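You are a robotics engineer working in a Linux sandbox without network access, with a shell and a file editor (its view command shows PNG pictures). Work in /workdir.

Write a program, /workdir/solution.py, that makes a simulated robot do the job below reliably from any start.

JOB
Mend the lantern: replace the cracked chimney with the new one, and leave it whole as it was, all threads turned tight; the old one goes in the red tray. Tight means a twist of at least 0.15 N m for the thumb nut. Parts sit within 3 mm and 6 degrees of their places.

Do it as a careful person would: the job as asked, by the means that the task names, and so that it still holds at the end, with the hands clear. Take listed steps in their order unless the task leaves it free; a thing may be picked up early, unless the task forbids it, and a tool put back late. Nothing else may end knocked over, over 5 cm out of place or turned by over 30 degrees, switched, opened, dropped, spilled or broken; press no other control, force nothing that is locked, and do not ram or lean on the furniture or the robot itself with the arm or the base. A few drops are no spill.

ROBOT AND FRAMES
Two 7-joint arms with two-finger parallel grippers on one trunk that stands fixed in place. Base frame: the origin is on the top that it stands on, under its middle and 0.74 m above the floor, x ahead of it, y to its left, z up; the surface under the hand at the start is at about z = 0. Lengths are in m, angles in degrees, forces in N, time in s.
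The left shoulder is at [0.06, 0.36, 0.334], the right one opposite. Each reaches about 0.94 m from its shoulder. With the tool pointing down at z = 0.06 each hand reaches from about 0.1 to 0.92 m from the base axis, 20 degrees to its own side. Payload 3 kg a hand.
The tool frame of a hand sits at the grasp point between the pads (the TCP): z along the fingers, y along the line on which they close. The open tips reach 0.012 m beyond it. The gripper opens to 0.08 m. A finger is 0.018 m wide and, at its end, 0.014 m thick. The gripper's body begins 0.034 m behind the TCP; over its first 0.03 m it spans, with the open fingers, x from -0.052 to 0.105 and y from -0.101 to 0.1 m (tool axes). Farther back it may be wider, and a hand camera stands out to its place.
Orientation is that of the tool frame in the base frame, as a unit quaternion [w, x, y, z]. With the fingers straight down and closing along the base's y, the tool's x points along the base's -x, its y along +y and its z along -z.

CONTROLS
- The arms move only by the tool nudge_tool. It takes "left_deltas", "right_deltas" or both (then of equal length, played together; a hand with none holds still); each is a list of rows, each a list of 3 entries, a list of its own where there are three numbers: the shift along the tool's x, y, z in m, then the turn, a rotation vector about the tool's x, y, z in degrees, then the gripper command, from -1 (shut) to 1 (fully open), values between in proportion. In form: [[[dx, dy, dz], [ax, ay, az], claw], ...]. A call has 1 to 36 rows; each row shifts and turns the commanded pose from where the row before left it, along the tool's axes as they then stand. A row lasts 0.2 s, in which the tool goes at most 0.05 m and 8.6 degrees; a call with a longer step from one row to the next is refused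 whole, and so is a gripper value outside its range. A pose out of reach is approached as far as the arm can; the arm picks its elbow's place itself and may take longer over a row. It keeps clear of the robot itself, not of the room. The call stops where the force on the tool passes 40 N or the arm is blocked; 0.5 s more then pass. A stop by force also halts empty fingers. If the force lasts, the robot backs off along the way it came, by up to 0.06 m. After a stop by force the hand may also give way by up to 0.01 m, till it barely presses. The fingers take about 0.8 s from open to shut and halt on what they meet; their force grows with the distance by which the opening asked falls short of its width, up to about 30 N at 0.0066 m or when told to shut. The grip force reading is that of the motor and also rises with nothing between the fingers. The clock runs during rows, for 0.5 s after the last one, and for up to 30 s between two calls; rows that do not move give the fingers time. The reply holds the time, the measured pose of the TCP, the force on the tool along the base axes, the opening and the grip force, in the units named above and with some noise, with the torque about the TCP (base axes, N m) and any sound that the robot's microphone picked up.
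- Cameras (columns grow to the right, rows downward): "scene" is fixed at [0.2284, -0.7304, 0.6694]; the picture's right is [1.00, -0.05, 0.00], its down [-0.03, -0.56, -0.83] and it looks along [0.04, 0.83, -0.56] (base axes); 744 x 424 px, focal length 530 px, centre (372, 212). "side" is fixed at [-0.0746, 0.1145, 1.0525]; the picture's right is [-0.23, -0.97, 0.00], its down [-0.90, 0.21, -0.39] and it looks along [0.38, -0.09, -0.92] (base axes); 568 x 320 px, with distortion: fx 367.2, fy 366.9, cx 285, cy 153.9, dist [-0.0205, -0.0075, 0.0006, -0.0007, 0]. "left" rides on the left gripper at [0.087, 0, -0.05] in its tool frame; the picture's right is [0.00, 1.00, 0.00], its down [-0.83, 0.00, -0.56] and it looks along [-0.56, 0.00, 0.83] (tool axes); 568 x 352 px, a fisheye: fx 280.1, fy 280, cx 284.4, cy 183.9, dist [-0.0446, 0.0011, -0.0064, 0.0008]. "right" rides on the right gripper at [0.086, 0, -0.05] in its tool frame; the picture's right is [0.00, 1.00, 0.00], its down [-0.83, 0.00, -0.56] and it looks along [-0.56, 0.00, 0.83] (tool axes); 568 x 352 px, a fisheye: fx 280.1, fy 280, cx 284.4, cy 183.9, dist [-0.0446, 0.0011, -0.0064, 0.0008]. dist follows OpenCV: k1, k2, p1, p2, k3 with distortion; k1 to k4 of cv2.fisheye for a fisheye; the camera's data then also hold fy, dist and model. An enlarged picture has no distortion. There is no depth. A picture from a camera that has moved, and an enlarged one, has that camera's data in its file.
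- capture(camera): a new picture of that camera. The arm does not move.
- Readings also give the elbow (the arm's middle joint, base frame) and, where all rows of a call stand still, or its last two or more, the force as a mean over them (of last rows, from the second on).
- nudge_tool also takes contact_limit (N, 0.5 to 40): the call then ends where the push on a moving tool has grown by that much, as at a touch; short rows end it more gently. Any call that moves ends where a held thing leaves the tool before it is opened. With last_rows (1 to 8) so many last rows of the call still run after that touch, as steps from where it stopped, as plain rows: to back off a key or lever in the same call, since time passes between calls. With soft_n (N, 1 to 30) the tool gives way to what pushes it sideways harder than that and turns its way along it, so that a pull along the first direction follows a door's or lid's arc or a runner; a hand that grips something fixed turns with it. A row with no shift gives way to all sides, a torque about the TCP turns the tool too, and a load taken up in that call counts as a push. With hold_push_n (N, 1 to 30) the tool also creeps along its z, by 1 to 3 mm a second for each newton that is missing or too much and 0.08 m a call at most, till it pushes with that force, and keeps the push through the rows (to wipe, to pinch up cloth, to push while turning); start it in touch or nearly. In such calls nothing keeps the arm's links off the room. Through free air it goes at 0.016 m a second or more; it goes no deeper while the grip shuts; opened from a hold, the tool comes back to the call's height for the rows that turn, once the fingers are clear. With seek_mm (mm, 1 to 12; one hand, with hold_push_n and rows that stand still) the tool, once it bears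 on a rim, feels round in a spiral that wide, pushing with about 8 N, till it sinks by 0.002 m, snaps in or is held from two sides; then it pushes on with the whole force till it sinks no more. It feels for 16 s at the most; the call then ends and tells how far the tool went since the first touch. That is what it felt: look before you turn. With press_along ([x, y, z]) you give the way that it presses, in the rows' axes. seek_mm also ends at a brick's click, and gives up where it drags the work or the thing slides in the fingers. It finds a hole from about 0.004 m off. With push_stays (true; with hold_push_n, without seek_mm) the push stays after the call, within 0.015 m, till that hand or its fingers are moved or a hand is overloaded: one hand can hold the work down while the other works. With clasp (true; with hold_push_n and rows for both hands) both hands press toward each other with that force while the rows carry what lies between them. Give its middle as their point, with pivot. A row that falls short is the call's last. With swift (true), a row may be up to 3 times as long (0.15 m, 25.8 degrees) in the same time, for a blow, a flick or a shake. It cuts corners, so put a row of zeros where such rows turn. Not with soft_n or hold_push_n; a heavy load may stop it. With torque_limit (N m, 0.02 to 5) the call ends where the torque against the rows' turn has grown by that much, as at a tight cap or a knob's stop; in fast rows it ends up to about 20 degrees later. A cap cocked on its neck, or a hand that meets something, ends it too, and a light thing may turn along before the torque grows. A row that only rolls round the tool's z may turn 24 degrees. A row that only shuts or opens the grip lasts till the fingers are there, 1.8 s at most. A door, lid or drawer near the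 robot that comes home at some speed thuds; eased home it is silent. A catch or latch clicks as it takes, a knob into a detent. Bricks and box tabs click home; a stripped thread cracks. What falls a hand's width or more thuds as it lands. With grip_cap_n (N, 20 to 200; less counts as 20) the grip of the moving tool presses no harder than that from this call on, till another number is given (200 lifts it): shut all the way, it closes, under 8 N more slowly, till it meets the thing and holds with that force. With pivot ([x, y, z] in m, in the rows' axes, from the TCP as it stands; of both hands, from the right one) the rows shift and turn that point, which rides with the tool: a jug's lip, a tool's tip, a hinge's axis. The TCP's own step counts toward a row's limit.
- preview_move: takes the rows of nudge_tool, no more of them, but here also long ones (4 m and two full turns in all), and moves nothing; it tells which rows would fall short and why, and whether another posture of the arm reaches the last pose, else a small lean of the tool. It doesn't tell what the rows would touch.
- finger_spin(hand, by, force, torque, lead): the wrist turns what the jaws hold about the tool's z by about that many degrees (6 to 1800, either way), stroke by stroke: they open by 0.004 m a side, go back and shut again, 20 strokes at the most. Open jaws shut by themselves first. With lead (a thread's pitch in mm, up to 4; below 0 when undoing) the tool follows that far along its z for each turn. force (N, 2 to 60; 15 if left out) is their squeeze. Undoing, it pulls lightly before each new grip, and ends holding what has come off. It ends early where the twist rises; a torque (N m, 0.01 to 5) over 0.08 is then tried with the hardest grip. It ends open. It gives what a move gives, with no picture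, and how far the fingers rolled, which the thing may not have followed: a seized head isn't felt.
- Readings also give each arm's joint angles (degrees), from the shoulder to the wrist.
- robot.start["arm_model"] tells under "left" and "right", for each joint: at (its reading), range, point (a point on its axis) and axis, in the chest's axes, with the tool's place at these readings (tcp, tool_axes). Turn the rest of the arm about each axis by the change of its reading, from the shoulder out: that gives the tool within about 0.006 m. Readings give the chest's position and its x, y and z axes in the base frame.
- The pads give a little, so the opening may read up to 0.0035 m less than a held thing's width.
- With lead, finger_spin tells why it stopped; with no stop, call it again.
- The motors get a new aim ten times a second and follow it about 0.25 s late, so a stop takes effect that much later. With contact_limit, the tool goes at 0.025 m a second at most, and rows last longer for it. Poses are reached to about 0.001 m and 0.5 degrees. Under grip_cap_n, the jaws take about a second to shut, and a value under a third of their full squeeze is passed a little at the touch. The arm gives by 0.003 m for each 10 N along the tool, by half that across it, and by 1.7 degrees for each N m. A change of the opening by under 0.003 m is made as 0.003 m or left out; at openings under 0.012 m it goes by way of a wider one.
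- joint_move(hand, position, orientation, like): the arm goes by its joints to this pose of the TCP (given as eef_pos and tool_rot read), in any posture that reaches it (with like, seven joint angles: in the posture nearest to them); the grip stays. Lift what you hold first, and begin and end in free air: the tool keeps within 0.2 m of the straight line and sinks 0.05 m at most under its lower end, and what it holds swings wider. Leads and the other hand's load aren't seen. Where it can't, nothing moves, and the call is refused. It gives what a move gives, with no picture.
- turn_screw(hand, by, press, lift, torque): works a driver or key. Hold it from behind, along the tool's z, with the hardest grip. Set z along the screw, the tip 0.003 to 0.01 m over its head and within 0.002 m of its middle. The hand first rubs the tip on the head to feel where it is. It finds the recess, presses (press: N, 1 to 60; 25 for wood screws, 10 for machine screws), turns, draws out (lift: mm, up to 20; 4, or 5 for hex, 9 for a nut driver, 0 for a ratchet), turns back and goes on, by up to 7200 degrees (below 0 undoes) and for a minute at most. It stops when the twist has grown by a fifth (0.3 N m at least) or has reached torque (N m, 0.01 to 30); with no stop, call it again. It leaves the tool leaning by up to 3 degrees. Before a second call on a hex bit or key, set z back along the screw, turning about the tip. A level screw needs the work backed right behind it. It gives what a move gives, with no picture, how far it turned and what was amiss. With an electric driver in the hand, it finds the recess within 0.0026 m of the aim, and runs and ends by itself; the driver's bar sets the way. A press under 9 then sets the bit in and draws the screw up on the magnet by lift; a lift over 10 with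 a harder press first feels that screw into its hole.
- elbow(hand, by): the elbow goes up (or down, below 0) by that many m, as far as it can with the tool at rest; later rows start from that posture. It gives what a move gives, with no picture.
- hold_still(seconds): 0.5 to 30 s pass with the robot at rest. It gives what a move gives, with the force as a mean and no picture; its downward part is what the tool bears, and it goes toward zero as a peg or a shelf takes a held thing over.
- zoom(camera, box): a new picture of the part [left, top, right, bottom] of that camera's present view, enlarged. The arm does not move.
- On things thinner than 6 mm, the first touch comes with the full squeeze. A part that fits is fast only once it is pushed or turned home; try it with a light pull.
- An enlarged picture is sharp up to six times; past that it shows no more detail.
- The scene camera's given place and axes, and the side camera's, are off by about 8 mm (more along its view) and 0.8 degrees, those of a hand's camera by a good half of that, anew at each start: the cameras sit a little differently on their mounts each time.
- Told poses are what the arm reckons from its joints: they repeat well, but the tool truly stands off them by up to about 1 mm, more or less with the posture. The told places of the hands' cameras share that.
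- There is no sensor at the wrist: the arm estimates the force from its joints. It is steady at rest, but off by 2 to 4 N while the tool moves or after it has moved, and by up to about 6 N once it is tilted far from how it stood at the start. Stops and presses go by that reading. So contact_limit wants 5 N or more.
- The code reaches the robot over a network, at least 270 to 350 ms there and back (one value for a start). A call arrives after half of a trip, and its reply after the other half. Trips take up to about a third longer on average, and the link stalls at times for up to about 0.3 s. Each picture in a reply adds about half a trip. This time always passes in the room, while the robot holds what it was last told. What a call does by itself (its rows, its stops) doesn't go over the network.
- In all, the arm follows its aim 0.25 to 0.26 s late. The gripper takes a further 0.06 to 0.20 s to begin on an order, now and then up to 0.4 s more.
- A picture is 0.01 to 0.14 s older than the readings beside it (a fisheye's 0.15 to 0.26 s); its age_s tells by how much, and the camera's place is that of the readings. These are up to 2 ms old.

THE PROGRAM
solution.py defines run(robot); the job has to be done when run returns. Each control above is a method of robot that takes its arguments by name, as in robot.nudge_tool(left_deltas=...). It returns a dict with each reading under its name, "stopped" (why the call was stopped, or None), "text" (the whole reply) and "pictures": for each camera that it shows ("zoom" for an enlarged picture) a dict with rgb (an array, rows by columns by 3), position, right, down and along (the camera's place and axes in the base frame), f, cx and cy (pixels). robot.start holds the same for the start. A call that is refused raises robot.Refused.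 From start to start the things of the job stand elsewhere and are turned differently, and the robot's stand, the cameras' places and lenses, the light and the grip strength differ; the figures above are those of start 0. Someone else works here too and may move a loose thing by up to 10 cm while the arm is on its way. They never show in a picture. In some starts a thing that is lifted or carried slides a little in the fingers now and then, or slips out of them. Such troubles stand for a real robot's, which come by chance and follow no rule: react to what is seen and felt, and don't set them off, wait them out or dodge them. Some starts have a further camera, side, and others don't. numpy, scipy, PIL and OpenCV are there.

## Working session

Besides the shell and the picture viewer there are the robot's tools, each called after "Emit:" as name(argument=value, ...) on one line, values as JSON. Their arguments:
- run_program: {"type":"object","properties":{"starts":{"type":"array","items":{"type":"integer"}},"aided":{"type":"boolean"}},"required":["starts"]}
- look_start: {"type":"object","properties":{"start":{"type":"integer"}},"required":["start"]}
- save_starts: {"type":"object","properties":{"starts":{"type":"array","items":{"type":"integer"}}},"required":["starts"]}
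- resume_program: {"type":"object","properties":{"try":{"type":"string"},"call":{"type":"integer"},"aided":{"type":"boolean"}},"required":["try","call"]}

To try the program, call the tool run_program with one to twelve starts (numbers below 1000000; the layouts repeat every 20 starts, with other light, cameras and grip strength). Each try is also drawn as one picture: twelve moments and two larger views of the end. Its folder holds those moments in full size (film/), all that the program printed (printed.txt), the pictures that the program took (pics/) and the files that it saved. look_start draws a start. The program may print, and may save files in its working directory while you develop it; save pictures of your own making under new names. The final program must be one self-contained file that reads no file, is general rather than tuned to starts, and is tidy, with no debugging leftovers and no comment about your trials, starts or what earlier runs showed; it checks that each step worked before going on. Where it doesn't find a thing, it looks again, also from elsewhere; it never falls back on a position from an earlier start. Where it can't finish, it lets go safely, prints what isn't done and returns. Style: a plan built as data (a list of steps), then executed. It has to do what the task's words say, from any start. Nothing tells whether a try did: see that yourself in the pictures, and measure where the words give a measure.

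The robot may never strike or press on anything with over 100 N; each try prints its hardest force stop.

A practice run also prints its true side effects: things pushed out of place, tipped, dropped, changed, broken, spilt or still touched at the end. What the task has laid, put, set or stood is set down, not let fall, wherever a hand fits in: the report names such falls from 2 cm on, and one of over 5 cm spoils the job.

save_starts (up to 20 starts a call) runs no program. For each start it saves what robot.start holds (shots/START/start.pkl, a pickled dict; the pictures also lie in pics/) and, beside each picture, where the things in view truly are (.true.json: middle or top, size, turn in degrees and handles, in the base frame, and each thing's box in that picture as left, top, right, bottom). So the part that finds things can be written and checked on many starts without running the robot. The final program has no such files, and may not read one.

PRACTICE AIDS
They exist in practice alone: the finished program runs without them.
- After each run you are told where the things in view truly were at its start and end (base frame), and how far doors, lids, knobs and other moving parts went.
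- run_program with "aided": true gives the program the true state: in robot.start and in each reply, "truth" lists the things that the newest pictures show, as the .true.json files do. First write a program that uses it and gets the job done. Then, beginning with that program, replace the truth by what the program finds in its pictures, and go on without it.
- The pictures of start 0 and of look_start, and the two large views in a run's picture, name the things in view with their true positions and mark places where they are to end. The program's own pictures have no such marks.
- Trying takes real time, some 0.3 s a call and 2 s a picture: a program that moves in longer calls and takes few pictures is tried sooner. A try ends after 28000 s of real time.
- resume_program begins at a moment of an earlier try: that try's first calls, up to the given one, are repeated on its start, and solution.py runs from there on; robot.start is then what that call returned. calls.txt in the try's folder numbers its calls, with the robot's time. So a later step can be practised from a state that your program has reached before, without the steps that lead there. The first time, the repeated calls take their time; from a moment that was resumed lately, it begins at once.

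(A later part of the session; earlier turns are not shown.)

```bash
cd /workdir && ls && wc -l src/*.py && cat src/h_job.py
```

```text
build.sh
dev
lg.sh
pics
runs
sh.py
sheet.py
shots
solution.py
src
src_020
src_022
src_025
src_026
src_029
start0
tab.py
v
   79 src/a_geom.py
   88 src/b_view.py
  210 src/c_shapes.py
  161 src/d_fit.py
   85 src/e_table.py
  281 src/f_arm.py
  371 src/g_bench.py
  287 src/h_job.py
   51 src/i_plan.py
 1613 total


# ---------------------------------------------------------------- the steps of the job

ON, OFF = 1, -1   # the ways to turn a nut
SWING = 90        # a stroke's angle; its middle lies along the lantern's length
LEAD = 0.25 * MM  # how far a nut goes in a stroke
STROKES = 24      # how many it takes over the whole thread
TIGHT = 0.15      # the twist (N m) that a nut has to bear


def stroke(way):
    """Rows that take hold of a nut, turn it and let go."""
    return pause(-1) + roll(way * SWING, 5, -1, way * 0.2 * MM) + pause(-1, 2) + pause(claw_for(NUT.grip.opening))


def stroke_back(way):
    claw = claw_for(NUT.grip.opening)
    return roll(-way * SWING, 4, claw) + pause(claw, 2)


class Job(Bench):
    """Each step can be tried again with empty hands, from what is then seen."""

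    def outward(self, end):
        """The bearing from the lantern's middle to the stud at its end 0 or 1."""
        return self.foot.pose[3] + 180 * end

    def seat(self, end):
        return pose_at(self.foot.pose[:3] + STUD_X * heading(self.outward(end)), NUT_Z)

    def find_lantern(self, arm):
        """Finds the lantern by its hood or its foot, and takes what is on it to have moved along."""
        parts = [thing for thing in self.others(self.foot) if self.on_lantern(thing) and thing is not arm.load]
        before = self.foot.pose
        hooded = self.hood in parts and self.find(arm, self.hood)[2] > GLASS_H
        pose = self.hood.pose if hooded else self.find(arm, self.foot)
        self.foot.pose = pose_at(pose, 0.0, before[3] + wrapped(pose[3] - before[3], 180))
        for part in parts:
            if part is not self.hood:
                part.pose = np.r_[placed(self.foot.pose, (part.pose[:3] - before[:3]) @ axes_of(before)), part.pose[3:]]
        return self.foot.pose

    def survey(self):
        views = self.overview()
        self.table = Table(views + [View(picture) for picture in self.robot.start["pictures"].values()])
        for arm in self.arms.values():
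            arm.table = self.table
        found = []
        for thing, kind, z in ((self.hood, LANTERN, HOOD_Z), (self.tray, TRAY, 0.0), (self.new, CHIMNEY, TRAY_Z)):
            poses = [pose for pose, score in scan(views, kind, z, (0.48, 0.0), (0.42, 0.58))
                     if score > LIKELY and all(apart(pose, other) > 0.1 for other in found)]
            require(poses, f"the {thing.name} is not in sight")
            thing.pose = poses[0]
            found.append(thing.pose)
        self.foot.pose, self.old.pose = (pose_at(self.hood.pose, z, self.hood.pose[3]) for z in (0.0, GLASS_Z))
        for end, nut in enumerate(self.nuts):
            nut.pose = self.seat(end)

    def calibrate(self, hand):
        """Finds how the hand's camera sits, by looking at the lantern's hood from all round."""
        arm = self.use(self.arms[hand])
        arm.open(NUT.grip.opening)
        arm.mount = np.zeros(6)
        self.find_lantern(arm)
        pose, matches = self.hood.pose, []
        for turn, z, aside in ((0, 0.29, 0), (90, 0.29, 0), (45, 0.36, 0.05), (-90, 0.29, 0), (-45, 0.27, 0)):
            yaw = arm.easy_yaw(pose) + turn
            arm.go(at(pose[:3] + aside * heading(yaw + 90), z), yaw)
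            fit = measure(arm.zoom(HOOD_SHAPE, pose, 0.02), HOOD_SHAPE, pose, Slack(0.018, 0.01, 3, 1))
            require(fit.quality > HOOD_SHAPE.sure, "the hood is not seen where it should be")
            matches.append(fit.match)
            pose, arm.mount = fit_mount(matches, pose_at(pose, HOOD_Z, pose[3]), arm.mount)
        require(max(np.median(abs(misfits([match], pose))) for match in matches) < 0.8 * MM, "the views do not agree")
        self.hood.pose = pose_at(pose, HOOD_Z, pose[3])

    def lay_aside(self, name):
        """Puts a part of the lantern on the table, with the arm that holds it or else has the most room for it."""
        def ease(arm):
            room = next(self.table.free_spots(arm, thing, self.others(thing), self.foot.pose))[0]
            return 9 * (arm.load is thing) + min(room, 0.05) - arm.strain(thing.pose)

        def in_the_way():
            return self.on_lantern(thing) or apart(thing.pose, self.tray.pose) < 0.08 + thing.kind.radius

        thing = next(thing for thing in self.things if thing.name == name)
        arm = self.use(max(self.arms.values(), key=ease))
        if not arm.load and self.on_lantern(thing):
            self.find_lantern(arm)
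        if in_the_way():
            self.fetch(arm, thing)
            self.park(arm)
        self.find(arm, thing)
        require(not in_the_way(), f"the {thing.name} is still in the way")

    # The nuts

    def is_at(self, arm, end):
        return np.linalg.norm(arm.tcp - self.seat(end)[:3]) < 0.03

    def arm_at(self, end):
        there = [arm for arm in self.arms.values() if self.is_at(arm, end)]
        return there[0] if there else self.arm_for(self.seat(end), yaw=self.outward(end))

    def centre_on(self, arm, nut, way):
        """From the end of a stroke: sees the nut from two sides and puts the fingers around it for the next one."""
        pose = self.sight_again(arm, nut, lambda: arm.turn(-way * SWING))
        target = at(pose, pose[2] + NUT.grip.z)
        if arm.aim[2] > target[2] + 5 * MM:
            arm.go(at(target, arm.aim[2]))
            arm.descend(target[2])
        arm.settle(target)
        return pose[2]

    def meet_nut(self, arm, end, way):
        """Has the open fingers around a nut, if that sits squarely on its stud; tells whether it does."""
        nut = self.nuts[end]
        if self.is_at(arm, end) or not self.on_lantern(nut):
            return self.on_lantern(nut)
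        arm.open(NUT.grip.opening)
        self.find_lantern(arm)
        seat = self.seat(end)
        if apart(self.find(arm, nut), seat) > 5 * MM or not nut.upright():
            return False
        arm.travel(seat, self.outward(end) - way * SWING / 2)
        arm.descend(NUT_Z + 0.042)
        nut.pose = self.sight(arm, nut.name, NUT_SHAPE, pose_at(seat, NUT_Z + 3 * MM), Slack(5 * MM, 4 * MM))
        self.centre_on(arm, nut, way)
        return True

    def turn_nut(self, arm, nut, way):
        """Two strokes; gives the nut's height after them."""
        arm.do(stroke(way) + stroke_back(way) + stroke(way), grip_cap_n=NUT.grip.squeeze)
        nut.pose[2] -= 2 * way * LEAD
        return self.centre_on(arm, nut, way)

    def lift_nut(self, arm, nut):
        """Lifts a loose nut off its stud, and leaves it there if the stud comes along."""
        grasp = arm.aim
        arm.shut_on(nut)
        arm.go(grasp + 0.025 * UP, step=3 * MM)
        try:
            self.sight(arm, "bare stud", STUD_SHAPE, pose_at(nut.pose, NUT_Z), Slack(3 * MM, 1.5 * MM))
        except Trouble:
            arm.check_load()
            arm.descend(grasp[2])
            arm.open(NUT.grip.opening)
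            raise

    def unscrew(self, end):
        arm, nut = self.arm_at(end), self.nuts[end]
        if not self.meet_nut(arm, end, OFF):
            return
        heights = [nut.pose[2]]
        while len(heights) < STROKES / 2 + 2 or heights[-1] - heights[-3] > 2 * LEAD or heights[-1] < THREAD_Z - 2 * MM:
            require(len(heights) < STROKES, f"the {nut.name} does not come up")
            heights.append(self.turn_nut(arm, nut, OFF))
        self.lift_nut(arm, nut)

    def start_nut(self, end):
        if not self.on_lantern(self.hood):
            self.put_on_hood()
        arm, nut = self.arm_at(end), self.nuts[end]
        if self.meet_nut(arm, end, ON):
            return
        self.fetch(arm, nut)
        self.find_lantern(arm)
        require(self.on_lantern(self.hood), "the hood has come off")
        self.sight_load(arm)
        seat = self.seat(end)
        arm.travel(seat, self.outward(end) - SWING / 2)
        arm.descend(STUD_Z + 0.022 + arm.hang())
        seat = self.sight(arm, "stud", STUD_SHAPE, seat, Slack(4 * MM, 1.5 * MM), lambda: arm.turn(-SWING))
        entry = seat[:3] + (THREAD_Z - NUT_Z) * UP
        for within in np.linspace(1.0, 1.6, 5) * MM:
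            self.sight_load(arm)
            self.set_down(arm, entry, arm.yaw, 5 * MM, 0.45 * MM)
            self.sight_load(arm)
            gap = arm.tip()[2] - entry[2]
            if abs(gap) < 2 * MM and apart(arm.tip(), entry) < within:
                break
            arm.go(arm.aim + 6 * MM * UP)
        else:
            raise Trouble(f"the {nut.name} does not meet its stud")
        arm.do(roll(SWING, 12, -1, round(max(gap, 0) + 1.2 * MM, 4)) + pause(-1, 2), pivot=arm.hold[0].round(4).tolist())
        arm.check_load()
        nut.pose = pose_at(entry, entry[2])
        arm.open(NUT.grip.opening)
        arm.settle(grasp_point(NUT, nut.pose), within=1.5 * MM)
        self.centre_on(arm, nut, ON)

    def screw_down(self, end):
        self.start_nut(end)
        arm, nut = self.arm_at(end), self.nuts[end]
        heights = [nut.pose[2]]
        while heights[-1] > NUT_Z + 5 * LEAD and (len(heights) < 6 or heights[-6] - heights[-1] > 4 * LEAD):
            heights.append(self.turn_nut(arm, nut, ON))
        if heights[-1] > THREAD_Z - MM:
            self.lift_nut(arm, nut)
        require(heights[-1] < NUT_Z + 2.5 * MM, f"the {nut.name} does not go down")

    def tighten(self, end):
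        """Turns a nut slowly, with the hardest grip, till its twist has stopped the hand in three strokes running."""
        self.screw_down(end)
        arm, nut = self.arm_at(end), self.nuts[end]
        stops = []
        while stops[-3:] != [True] * 3:
            require(len(stops) < STROKES, f"the {nut.name} does not get tight")
            start = arm.yaw
            arm.do(pause(-1), grip_cap_n=NUT.grip.squeeze)
            require(arm.is_on(nut), f"the fingers did not close on the {nut.name}")
            stops.append(arm.play(roll(SWING, 30, -1), torque_limit=1.6 * TIGHT) is not None)
            if stops[-1]:
                arm.do(roll(9, 3, -1) + pause(-1))
            arm.open(NUT.grip.opening)
            arm.go(arm.aim, start - SWING)
            self.centre_on(arm, nut, ON)

    # The chimneys and the hood

    def discard_chimney(self):
        old = self.old
        arm = self.arm_for(self.foot.pose, self.tray.pose)
        self.find(arm, self.tray)
        if self.on_lantern(old):
            self.find_lantern(arm)
        self.fetch(arm, old)
        tray = self.tray.pose
        arm.travel(tray, self.working_yaw(arm, old, tray))
        self.sight_load(arm)
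        arm.descend(0.06 + arm.hang())
        seen = self.sightings([arm.look()], self.tray, tray, 0.03)
        require(seen and apart(seen[0][1], tray) < 0.02, "the red tray has moved")
        self.put(arm, at(tray, TRAY_Z), arm.yaw, 2 * MM)

    def fit_chimney(self):
        new = self.new
        arm = self.arm_for(new.pose, self.foot.pose, self.foot.pose)
        self.find_lantern(arm)
        self.fetch(arm, new)
        arm.travel(self.foot.pose, self.working_yaw(arm, new, self.foot.pose))
        foot = self.sight_again(arm, self.foot)
        self.sight_load(arm)
        self.put(arm, at(foot, GLASS_Z), arm.yaw, 0.6 * MM)
        foot = self.sight_again(arm, self.foot)
        require(apart(new.pose, foot) < 3 * MM and abs(new.pose[2] - GLASS_Z) < 3 * MM, "the new chimney is not seated")

    def put_on_hood(self):
        def pass_by(side):
            arm.travel(foot[:3] + side * 0.075 * heading(yaw + 90), yaw)
            arm.descend(CLEAR_Z + TIPS)

        hood = self.hood
        arm = self.arm_for(hood.pose, self.foot.pose, self.foot.pose)
        foot = self.find_lantern(arm)
        self.fetch(arm, hood)
        yaws = arm.yaw + foot[3] - arm.load_pose()[3] + np.array([0, 180])
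        yaw = self.ways(arm, hood, pose_at(foot, HOOD_Z, foot[3]), yaws)[0].yaw
        pass_by(1)
        studs = self.sight(arm, "pair of studs", STUDS_SHAPE, pose_at(foot, NUT_Z, foot[3]), Slack(5 * MM, 2 * MM, 2),
                           lambda: pass_by(-1))
        self.sight_load(arm)
        require(tilt_of(arm.load_pose()) < 4, "the hood hangs askew")
        self.put(arm, at(studs, HOOD_Z), arm.yaw + wrapped(studs[3] - arm.load_pose()[3], 180), 0.5 * MM)
        pose = self.sight_again(arm, hood, arm.turn_aside, lean=2)
        hood.pose = pose_at(pose, HOOD_Z, pose[3])
        require(abs(pose[2] - HOOD_Z) < 2 * MM and tilt_of(pose) < 1.5, "the hood does not lie flat")

    # The end

    def check_tray(self):
        """Sees that the cracked chimney is still in the red tray, and puts it back if it is not."""
        arm = self.arm_for(self.tray.pose)
        if apart(self.find(arm, self.old), self.find(arm, self.tray)) > 0.05 or tilt_of(self.old.pose):
            self.discard_chimney()

    def clear_away(self):
        for arm in self.arms.values():
            arm.go_home()

    def let_go(self):
        """Sets down whatever is held and draws the hands back."""
        for _ in range(3):
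            with suppress(Trouble, self.robot.Refused):
                self.empty_hands()
                self.clear_away()
                return
```

```bash
cd /workdir && cat src/g_bench.py src/i_plan.py
```

```text
# ---------------------------------------------------------------- finding and handling things

LIKELY = 0.2     # the least colour score worth a closer look
LOOK_Z = 0.37    # the TCP's height for a look around
TRAY_Z = 0.005   # the floor of either tray
TOO_HARD = 0.7   # the strain from which a place is left to the other arm
MEETING = np.array([0.45, 0.0, 0.45])   # where one hand passes a nut to the other
# Where the left hand looks at the whole table from (x, y, z, yaw); the right one mirrors it.
OUTLOOKS = [(0.4, 0.4, 0.45, -90), (0.28, 0.32, 0.48, -35), (0.55, 0.36, 0.42, -125)]


Way = namedtuple("Way", "merit arm point yaw tilt")


def grasp_point(kind, pose):
    return placed(pose, [kind.grip.x, 0.0, kind.grip.z])


class Thing:
    """A thing of the job: its height in the lantern, the postures that it can take, and how it was last seen."""

    def __init__(self, name, seat_z, *kinds):
        self.name, self.seat_z, self.kinds = name, seat_z, kinds
        self.kind, self.pose, self.lost = kinds[0], None, False

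    def slack(self, reach, rise, turn, lean=0.0):
        slack = Slack(reach, rise, turn, lean) if self.kind.period else Slack(reach, rise)
        return slack._replace(lean=6) if tilt_of(self.pose) > 3 else slack

    def upright(self):
        return self.kind is self.kinds[0] and not tilt_of(self.pose)


class Bench:
    """The two arms and the things between them."""

    def __init__(self, robot):
        self.robot = robot
        self.arms = {hand: Arm(robot, hand) for hand in SIDES}
        self.foot, self.tray = Thing("lantern's foot", 0.0, FOOT), Thing("red tray", 0.0, TRAY)
        self.hood = Thing("hood", HOOD_Z, HOOD, LYING_HOOD)
        self.old, self.new = (Thing(f"{state} chimney", GLASS_Z, CHIMNEY, LYING_CHIMNEY) for state in ("cracked", "new"))
        self.nuts = [Thing(f"{which} thumb nut", NUT_Z, NUT, LEANING_NUT, UPTURNED_NUT, NUT_ON_EDGE)
                     for which in ("first", "second")]
        self.things = [self.foot, self.hood, self.tray, self.old, self.new, *self.nuts]
        self.outlooks = itertools.cycle(OUTLOOKS)
        self.table = None

    def others(self, thing):
        """The things that stand around, apart from this one."""
        return [other for other in self.things if other is not thing and other.pose is not None]

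    def on_lantern(self, thing):
        return apart(thing.pose, self.foot.pose) < 0.085 and thing.pose[2] > GLASS_Z - 6 * MM

    # Choosing an arm and a yaw

    def partner(self, arm):
        return next(other for other in self.arms.values() if other is not arm)

    def use(self, arm):
        """Gets the other arm out of this one's way."""
        self.partner(arm).go_home()
        return arm

    def arm_for(self, *places, yaw=None):
        """The arm with the easiest and clearest way to all of the places."""
        def effort(arm, place):
            twisted = 0.0 if yaw is None else abs(wrapped(yaw - arm.easy_yaw(place)))
            room = min(self.table.room_along(place, (place[:3] + arm.shoulder) / 2), 0.1)
            return arm.strain(place) + ramp(twisted, 100, 125) + 0.1 * (apart(place, arm.shoulder) - room + twisted / 300)

        return self.use(min(self.arms.values(), key=lambda arm: sum(effort(arm, place) for place in places)))

    def able(self, arm, place):
        """This arm, if it has a load or gets at the place well enough; else the one that is best for it."""
        return self.use(arm) if arm.load or arm.strain(place) < TOO_HARD else self.arm_for(place)

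    def ways(self, arm, thing, pose, yaws, tilts=(0,)):
        """The ways to have the hand on a thing at a pose, best first.

        A good one leaves the arm room, is easy on the wrist, has not failed there and comes early among those given.
        """
        others = [other for other in self.others(thing) if apart(other.pose, pose) > 0.04]
        ways = []
        for (steep, tilt), (rank, yaw) in itertools.product(enumerate(tilts), enumerate(arm.yaw_at(pose, np.array(yaws)))):
            point = grasp_point(thing.kind, facing(pose, yaw))
            room = self.table.hand_room(arm, point, tool_axes(yaw, tilt), others)
            strain = ramp(abs(yaw - arm.easy_yaw(pose)), 120, 150) + 0.04 * bool(tilt) + 2e-3 * steep + 1e-3 * rank
            failures = sum(abs(yaw - miss[0]) < 30 and tilt == miss[1] for miss in arm.missed(point))
            ways.append(Way(min(room, 0.04) - ramp(room, -0.007, -0.1) - strain - 0.1 * failures, arm, point, yaw, tilt))
        return sorted(ways, key=lambda way: -way.merit)

    def yaws_for(self, arm, thing, pose):
        """The yaws at which the hand can take a thing from a pose or put it there, the handiest first."""
        easy, over_foot = arm.easy_yaw(pose), apart(pose, self.foot.pose) < 0.085
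        if thing.kind.period == 360:
            return [pose[3]]
        if thing.kind.period:
            home = self.foot.pose if thing is self.hood else pose
            return pose[3] + 180 * np.round(wrapped(arm.easy_yaw(home) - home[3]) / 180) + np.array([0, 180])
        if thing.kind is LEANING_NUT:
            yaws = bearing(axes_of(pose)[:, 2]) + np.array([0, 180])
        elif over_foot and thing.kind is CHIMNEY:
            yaws = self.foot.pose[3] + np.array([35, -35, 145, -145])
        elif over_foot and pose[2] > GLASS_H:
            yaws = bearing(pose[:3] - self.foot.pose[:3]) + np.array([45, -45])
        else:
            yaws = easy + np.arange(-120, 121, 20)
        return sorted(yaws, key=lambda yaw: abs(wrapped(yaw - easy)))

    def working_yaw(self, arm, thing, pose):
        yaws = self.yaws_for(arm, thing, pose)
        return self.ways(arm, thing, pose, yaws)[0].yaw if thing.kind.grip else yaws[0]

    def way_to_take(self, taker, thing):
        """The best way to take a thing up that is within reach; off the lantern, the other arm may do it."""
        arms = [taker] if self.on_lantern(thing) else self.arms.values()
        tilts = (0,) if self.on_lantern(thing) and thing.upright() else thing.kind.grip.tilts
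        ways = [way._replace(merit=way.merit - 0.05 * arm.strain(way.point) - 0.04 * (arm is not taker))
                for arm in arms for way in self.ways(arm, thing, thing.pose, self.yaws_for(arm, thing, thing.pose), tilts)]
        ways.sort(key=lambda way: -way.merit)
        for way in ways[:12]:
            if self.use(way.arm).reaches(way.point, way.yaw, way.tilt):
                return way
        return ways[0]

    # Finding

    def overview(self):
        """Pictures of the whole table, from both hands and the fixed cameras."""
        x, y, z, yaw = next(self.outlooks)
        for arm in self.arms.values():
            arm.travel(np.array([x, y * arm.side, 0]), yaw * arm.side, z)
        fixed = [name for name in self.robot.start["pictures"] if name not in SIDES]
        return ([arm.look() for arm in self.arms.values()]
                + [View(self.robot.capture(camera=name)["pictures"][name]) for name in fixed])

    def sightings(self, views, thing, middle=(0.48, 0.0), reach=(0.42, 0.58)):
        """The likely kinds and poses of a thing by its colours, on the table or on the lantern, best first."""
        kinds = {id(kind.patches): kind for kind in reversed(thing.kinds)}.values()
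        found = [(score * (1.0 if self.table.room(pose[None, :3])[0] > 0 else 0.5), kind, pose)
                 for kind in kinds for z in {0.0, thing.seat_z} for pose, score in scan(views, kind, z, middle, reach)
                 if score > LIKELY and not self.is_twin(thing, pose) and (z == 0 or apart(pose, self.foot.pose) < 0.2)]
        return [(kind, pose) for _, kind, pose in sorted(found, key=lambda entry: -entry[0])]

    def is_twin(self, thing, pose):
        return any(other.kinds[0] is thing.kinds[0] and apart(pose, other.pose) < 1.5 * other.kind.radius
                   for other in self.others(thing))

    def recognise(self, arm, thing, kind, guess):
        """The kind and pose of a thing at a guessed place; of postures that fit well, the least ambiguous one."""
        if kind.shape is None:
            return kind, guess
        view = arm.zoom(kind.shape, guess, kind.slack.reach + 5 * MM)
        level = pose_at(guess, guess[2], thing.pose[3] + wrapped(guess[3] - thing.pose[3], 180))
        likes = sorted((like for like in thing.kinds if like.patches is kind.patches), key=lambda like: like.shape.sure)
        fits = [(like, measure(view, like.shape, level + [0, 0, 0, turn, 0, 0], like.slack._replace(rise=rise)))
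                for like in likes for turn in range(0, like.period or 1, 180) for rise in (3 * MM, like.slack.rise)]
        kind, (pose, quality, _) = max(fits, key=lambda entry: min(entry[1].quality - entry[0].shape.sure, 0.2))
        require(quality > kind.shape.sure and not self.is_twin(thing, pose), f"the {thing.name} is not seen there")
        if kind.grip and kind.radius * np.radians(tilt_of(pose)) < 3 * MM:
            kind, pose = NUT if kind is LEANING_NUT else kind, pose_at(placed(pose, kind.grip.z * UP), pose[2], pose[3])
        pose[2] = max(pose[2], 0.0)
        return kind, pose

    def look_around(self, arm, thing, place, turn):
        """Gives what passes for a thing around a place, as seen from above it."""
        with suppress(Trouble):
            arm = self.able(arm, place)
            arm.travel(place, arm.easy_yaw(place) + turn, LOOK_Z)
            for kind, pose in self.sightings([arm.look()], thing, place, 0.24)[:10]:
                with suppress(Trouble):
                    return [self.recognise(arm, thing, kind, pose)]
        return []

    def guesses(self, arm, thing):
        """Where a thing may be: where it was, then what shows around there, then all over the table."""
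        kind, last = thing.kind, thing.pose
        if kind.shape and not thing.lost:
            yield kind, last
        for turn in (0, 90, -90):
            yield from self.look_around(arm, thing, last, turn)
        for _, lead in self.sightings(self.overview(), thing)[:5]:
            yield from self.look_around(arm, thing, lead, 0)

    def find(self, arm, thing):
        """Finds a thing afresh, from high above it. The other hand looks where this one is not able to."""
        last = thing.kind, thing.pose
        for thing.kind, guess in self.guesses(arm, thing):
            try:
                looker = self.able(arm, guess)
                if thing.kind.shape:
                    looker.travel(guess, self.working_yaw(looker, thing, guess))
                thing.kind, thing.pose = self.recognise(looker, thing, thing.kind, guess)
                thing.lost = False
                self.use(arm)
                return thing.pose
            except Trouble:
                thing.kind, thing.pose = last
                arm.check_load()
        raise Trouble(f"the {thing.name} is not to be found")

    def sight(self, arm, name, shape, guess, slack, move=None):
        """Measures a pose in an enlarged picture; given a move, in one before it and one after it."""
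        def glance():
            fit = measure(arm.zoom(shape, guess, slack.reach + 5 * MM), shape, guess, slack)
            require(fit.quality > shape.sure, f"the {name} is not seen where it should be")
            return fit

        fits = [glance()]
        if move:
            move()
            fits.append(glance())
        pose = agreed(fits, slack) if move else fits[0].pose
        pose[2] = max(pose[2], 0.0)
        return pose

    def sight_again(self, arm, thing, move=None, lean=0.0, shape=None):
        """Measures a thing that should not have moved by much."""
        shape = shape or thing.kind.shape
        thing.pose = self.sight(arm, thing.name, shape, thing.pose, thing.slack(5 * shape.cell, 3 * shape.cell, 3, lean), move)
        return thing.pose

    def sight_load(self, arm):
        """Measures how the load hangs in the fingers."""
        arm.check_load()
        thing, shape = arm.load, arm.load.kind.grip.shape
        pose = self.sight(arm, thing.name, shape, arm.load_pose(), thing.slack(7 * shape.cell, 6 * shape.cell, 3, 4))
        arm.note_load(pose[:3], axes_of(pose))

    # Handling

    def pick(self, way, thing):
        """Takes up a thing that has just been found, after a last look from close by or from two sides."""
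        arm, kind = self.use(way.arm), thing.kind
        if kind.grip.righting:
            thing.pose = facing(thing.pose, way.yaw)
        arm.open(kind.grip.opening)
        arm.travel(way.point, way.yaw)
        before = thing.pose[3]
        if way.tilt or kind.grip.righting:
            self.sight_again(arm, thing, arm.turn_aside, lean=4)
            arm.travel(grasp_point(kind, thing.pose), way.yaw + thing.pose[3] - before)
            arm.set_tilt(way.tilt)
            point = grasp_point(kind, thing.pose)
            point[2] = max(point[2], TIPS + 4.5 * MM)
            arm.approach(point)
        else:
            arm.approach(way.point)
            with suppress(Trouble):
                self.sight_again(arm, thing, shape=kind.grip.shape if kind is HOOD else None)
            point = grasp_point(kind, thing.pose)
        arm.settle(point, way.yaw + thing.pose[3] - before, MM)
        arm.shut_on(thing)
        arm.go(arm.aim + 0.025 * UP, step=5 * MM)
        arm.check_load()

    def hand_over(self, giver):
        """Passes a nut to the other hand, fingers against fingers, which turns it over; gives that arm."""
        nut, taker = giver.load, self.partner(giver)
        giver.rise()
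        self.sight_load(giver)
        taker.open(NUT.grip.opening)
        for arm in (giver, taker):
            arm.travel(MEETING + [0, 0.2 * arm.side, 0], -90 * arm.side, MEETING[2])
            arm.set_tilt(-90, bank=-45)
        try:
            giver.go(MEETING)
            along = giver.axes[:, 2]
            taker.go(giver.tip() + 0.05 * along)
            taker.settle(giver.tip() + 0.05 * along)
            giver.check_load()
            taker.approach(taker.aim - (0.05 + NUT_H - NUT.grip.z) * along)
            taker.shut_on(nut)
            taker.note_load(giver.tip() - NUT_H * along, taker.axes * [-1, 1, -1])
            giver.open(NUT.grip.opening)
        finally:
            for arm in (giver, taker):
                if not arm.load:
                    arm.open(NUT.grip.opening)
                arm.go(MEETING + [0, 0.2 * arm.side, 0])
                arm.set_tilt(0.0)
        taker.check_load()
        return taker

    def set_right(self, arm, taker):
        """Turns the load toward upright, however it lay, and sets it down for the taker."""
        kind = arm.load.kind
        if kind is UPTURNED_NUT and not arm.tilt:
            arm = self.hand_over(arm)
        self.park(self.use(arm), taker, arm.tilt - kind.grip.righting * (1 if arm.tilt > 0 else -1))
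        arm.unwind()

    def fetch(self, arm, thing):
        """Takes a thing up. One that lies badly, in a narrow place or beyond this arm is first stood on a better spot."""
        for _ in range(5):
            if arm.load is thing:
                return
            self.find(arm, thing)
            way = self.way_to_take(arm, thing)
            self.pick(way, thing)
            if way.arm is not arm or way.tilt or not thing.upright():
                self.set_right(way.arm, arm)
        require(arm.load is thing, f"the {thing.name} does not come to stand upright")

    def set_down(self, arm, place, yaw, over, within):
        """Lowers the load onto a place below the hand and keeps hold of it; gives how far above it it rests."""
        above, yaw = place[:3] + over * UP, arm.yaw_at(place, yaw)
        arm.go(at(arm.tcp_for(above, yaw), arm.aim[2]), yaw)
        arm.descend(arm.tcp_for(above, yaw)[2])
        arm.settle(above, yaw, within)
        return arm.touch_down(place[2]) - place[2]

    def put(self, arm, place, yaw, within):
        """Sets the load down exactly at a place, lets go and sees that it stays there."""
        thing, height = arm.load, self.set_down(arm, place, yaw, 0.016, within)
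        require(abs(height) < 3 * MM, f"the {thing.name} rests {height / MM:.0f} mm off its height")
        self.release(arm, place[2])
        self.sight_again(arm, thing)

    def release(self, arm, z):
        """Lets go of the load where it rests at height z, and draws the hand up."""
        thing, pose = arm.load, arm.load_pose()
        arm.open(thing.kind.grip.opening)
        thing.kind, thing.pose = thing.kinds[0], pose_at(pose, z, pose[3])
        arm.go(arm.aim - 0.04 * arm.aim_axes[:, 2], step=0.01)
        arm.rise()

    def park(self, arm, taker=None, tilt=0.0):
        """Sets the load down on a bare spot of the table, with the hand at the given tilt."""
        thing, play = arm.load, 0.015
        spots = list(self.table.free_spots(arm, thing, self.others(thing), self.foot.pose, taker, tilt))
        _, spot, yaw = next((entry for entry in spots if arm.reaches(entry[1] + thing.kinds[0].grip.z * UP, entry[2], tilt)), spots[0])
        arm.travel(spot, yaw)
        arm.set_tilt(tilt)
        with suppress(Trouble):
            if not tilt and thing.kind.grip.shape:
                self.sight_load(arm)
                play = 3 * MM
        arm.check_load()
        leeway = play + thing.kind.radius * np.sin(np.radians(min(tilt_of(arm.load_pose()), 90)))
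        try:
            require(self.set_down(arm, spot, yaw, leeway + 0.008, 2 * MM) < leeway, "the spot is not bare")
        except Trouble:
            self.table.give_up(spot)
            raise
        self.release(arm, 0.0)

    def empty_hands(self):
        """Brings the hands up into the clear, sets down what they hold and notes what they have lost."""
        for arm in self.arms.values():
            if arm.load and not arm.is_on(arm.load):
                thing, last, arm.load = arm.load, arm.load_pose(), None
                thing.kind, thing.pose, thing.lost = thing.kinds[0], pose_at(last, 0.0, last[3]), True
            if not arm.load and arm.claw == -1:
                arm.open(min(arm.opening + 0.012, 0.08))
            arm.unwind()
            arm.rise()
        for arm in self.arms.values():
            if arm.load:
                self.park(self.use(arm), tilt=arm.tilt)

    def recover(self):
        """After a step went wrong: makes ready to try it again."""
        self.empty_hands()
        for thing in self.things:
            if thing.lost:
                self.find(self.arm_for(thing.pose), thing)


# ---------------------------------------------------------------- the plan

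Step = namedtuple("Step", "words action arguments", defaults=[()])
ATTEMPTS = 8

PLAN = [
    Step("find the lantern, the new chimney and the red tray", Job.survey),
    Step("calibrate the left hand's camera", Job.calibrate, ["left"]),
    Step("calibrate the right hand's camera", Job.calibrate, ["right"]),
    Step("unscrew the first thumb nut", Job.unscrew, [0]),
    Step("lay the first thumb nut aside", Job.lay_aside, ["first thumb nut"]),
    Step("unscrew the second thumb nut", Job.unscrew, [1]),
    Step("lay the second thumb nut aside", Job.lay_aside, ["second thumb nut"]),
    Step("take off the hood and lay it aside", Job.lay_aside, ["hood"]),
    Step("stand the cracked chimney in the red tray", Job.discard_chimney),
    Step("seat the new chimney in the lantern", Job.fit_chimney),
    Step("put the hood back on", Job.put_on_hood),
    Step("start the first thumb nut on its stud", Job.start_nut, [0]),
    Step("screw the first thumb nut down", Job.screw_down, [0]),
    Step("start the second thumb nut on its stud", Job.start_nut, [1]),
    Step("screw the second thumb nut down", Job.screw_down, [1]),
    Step("turn the second thumb nut tight", Job.tighten, [1]),
    Step("turn the first thumb nut tight", Job.tighten, [0]),
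    Step("see that the cracked chimney is in the red tray", Job.check_tray),
    Step("take the hands clear", Job.clear_away),
]


def attempt(job, step):
    """Does a step, trying again from the clear where it goes wrong; tells whether it worked."""
    for count in range(ATTEMPTS):
        try:
            if count:
                job.recover()
            step.action(job, *step.arguments)
            return True
        except (Trouble, job.robot.Refused) as trouble:
            print(f"{step.words}: {trouble}")
    return False


def run(robot):
    job = Job(robot)
    for index, step in enumerate(PLAN):
        if not attempt(job, step):
            job.let_go()
            print("Not done: " + "; ".join(rest.words for rest in PLAN[index:]) + ".")
            return
    print("The lantern is mended.")
```

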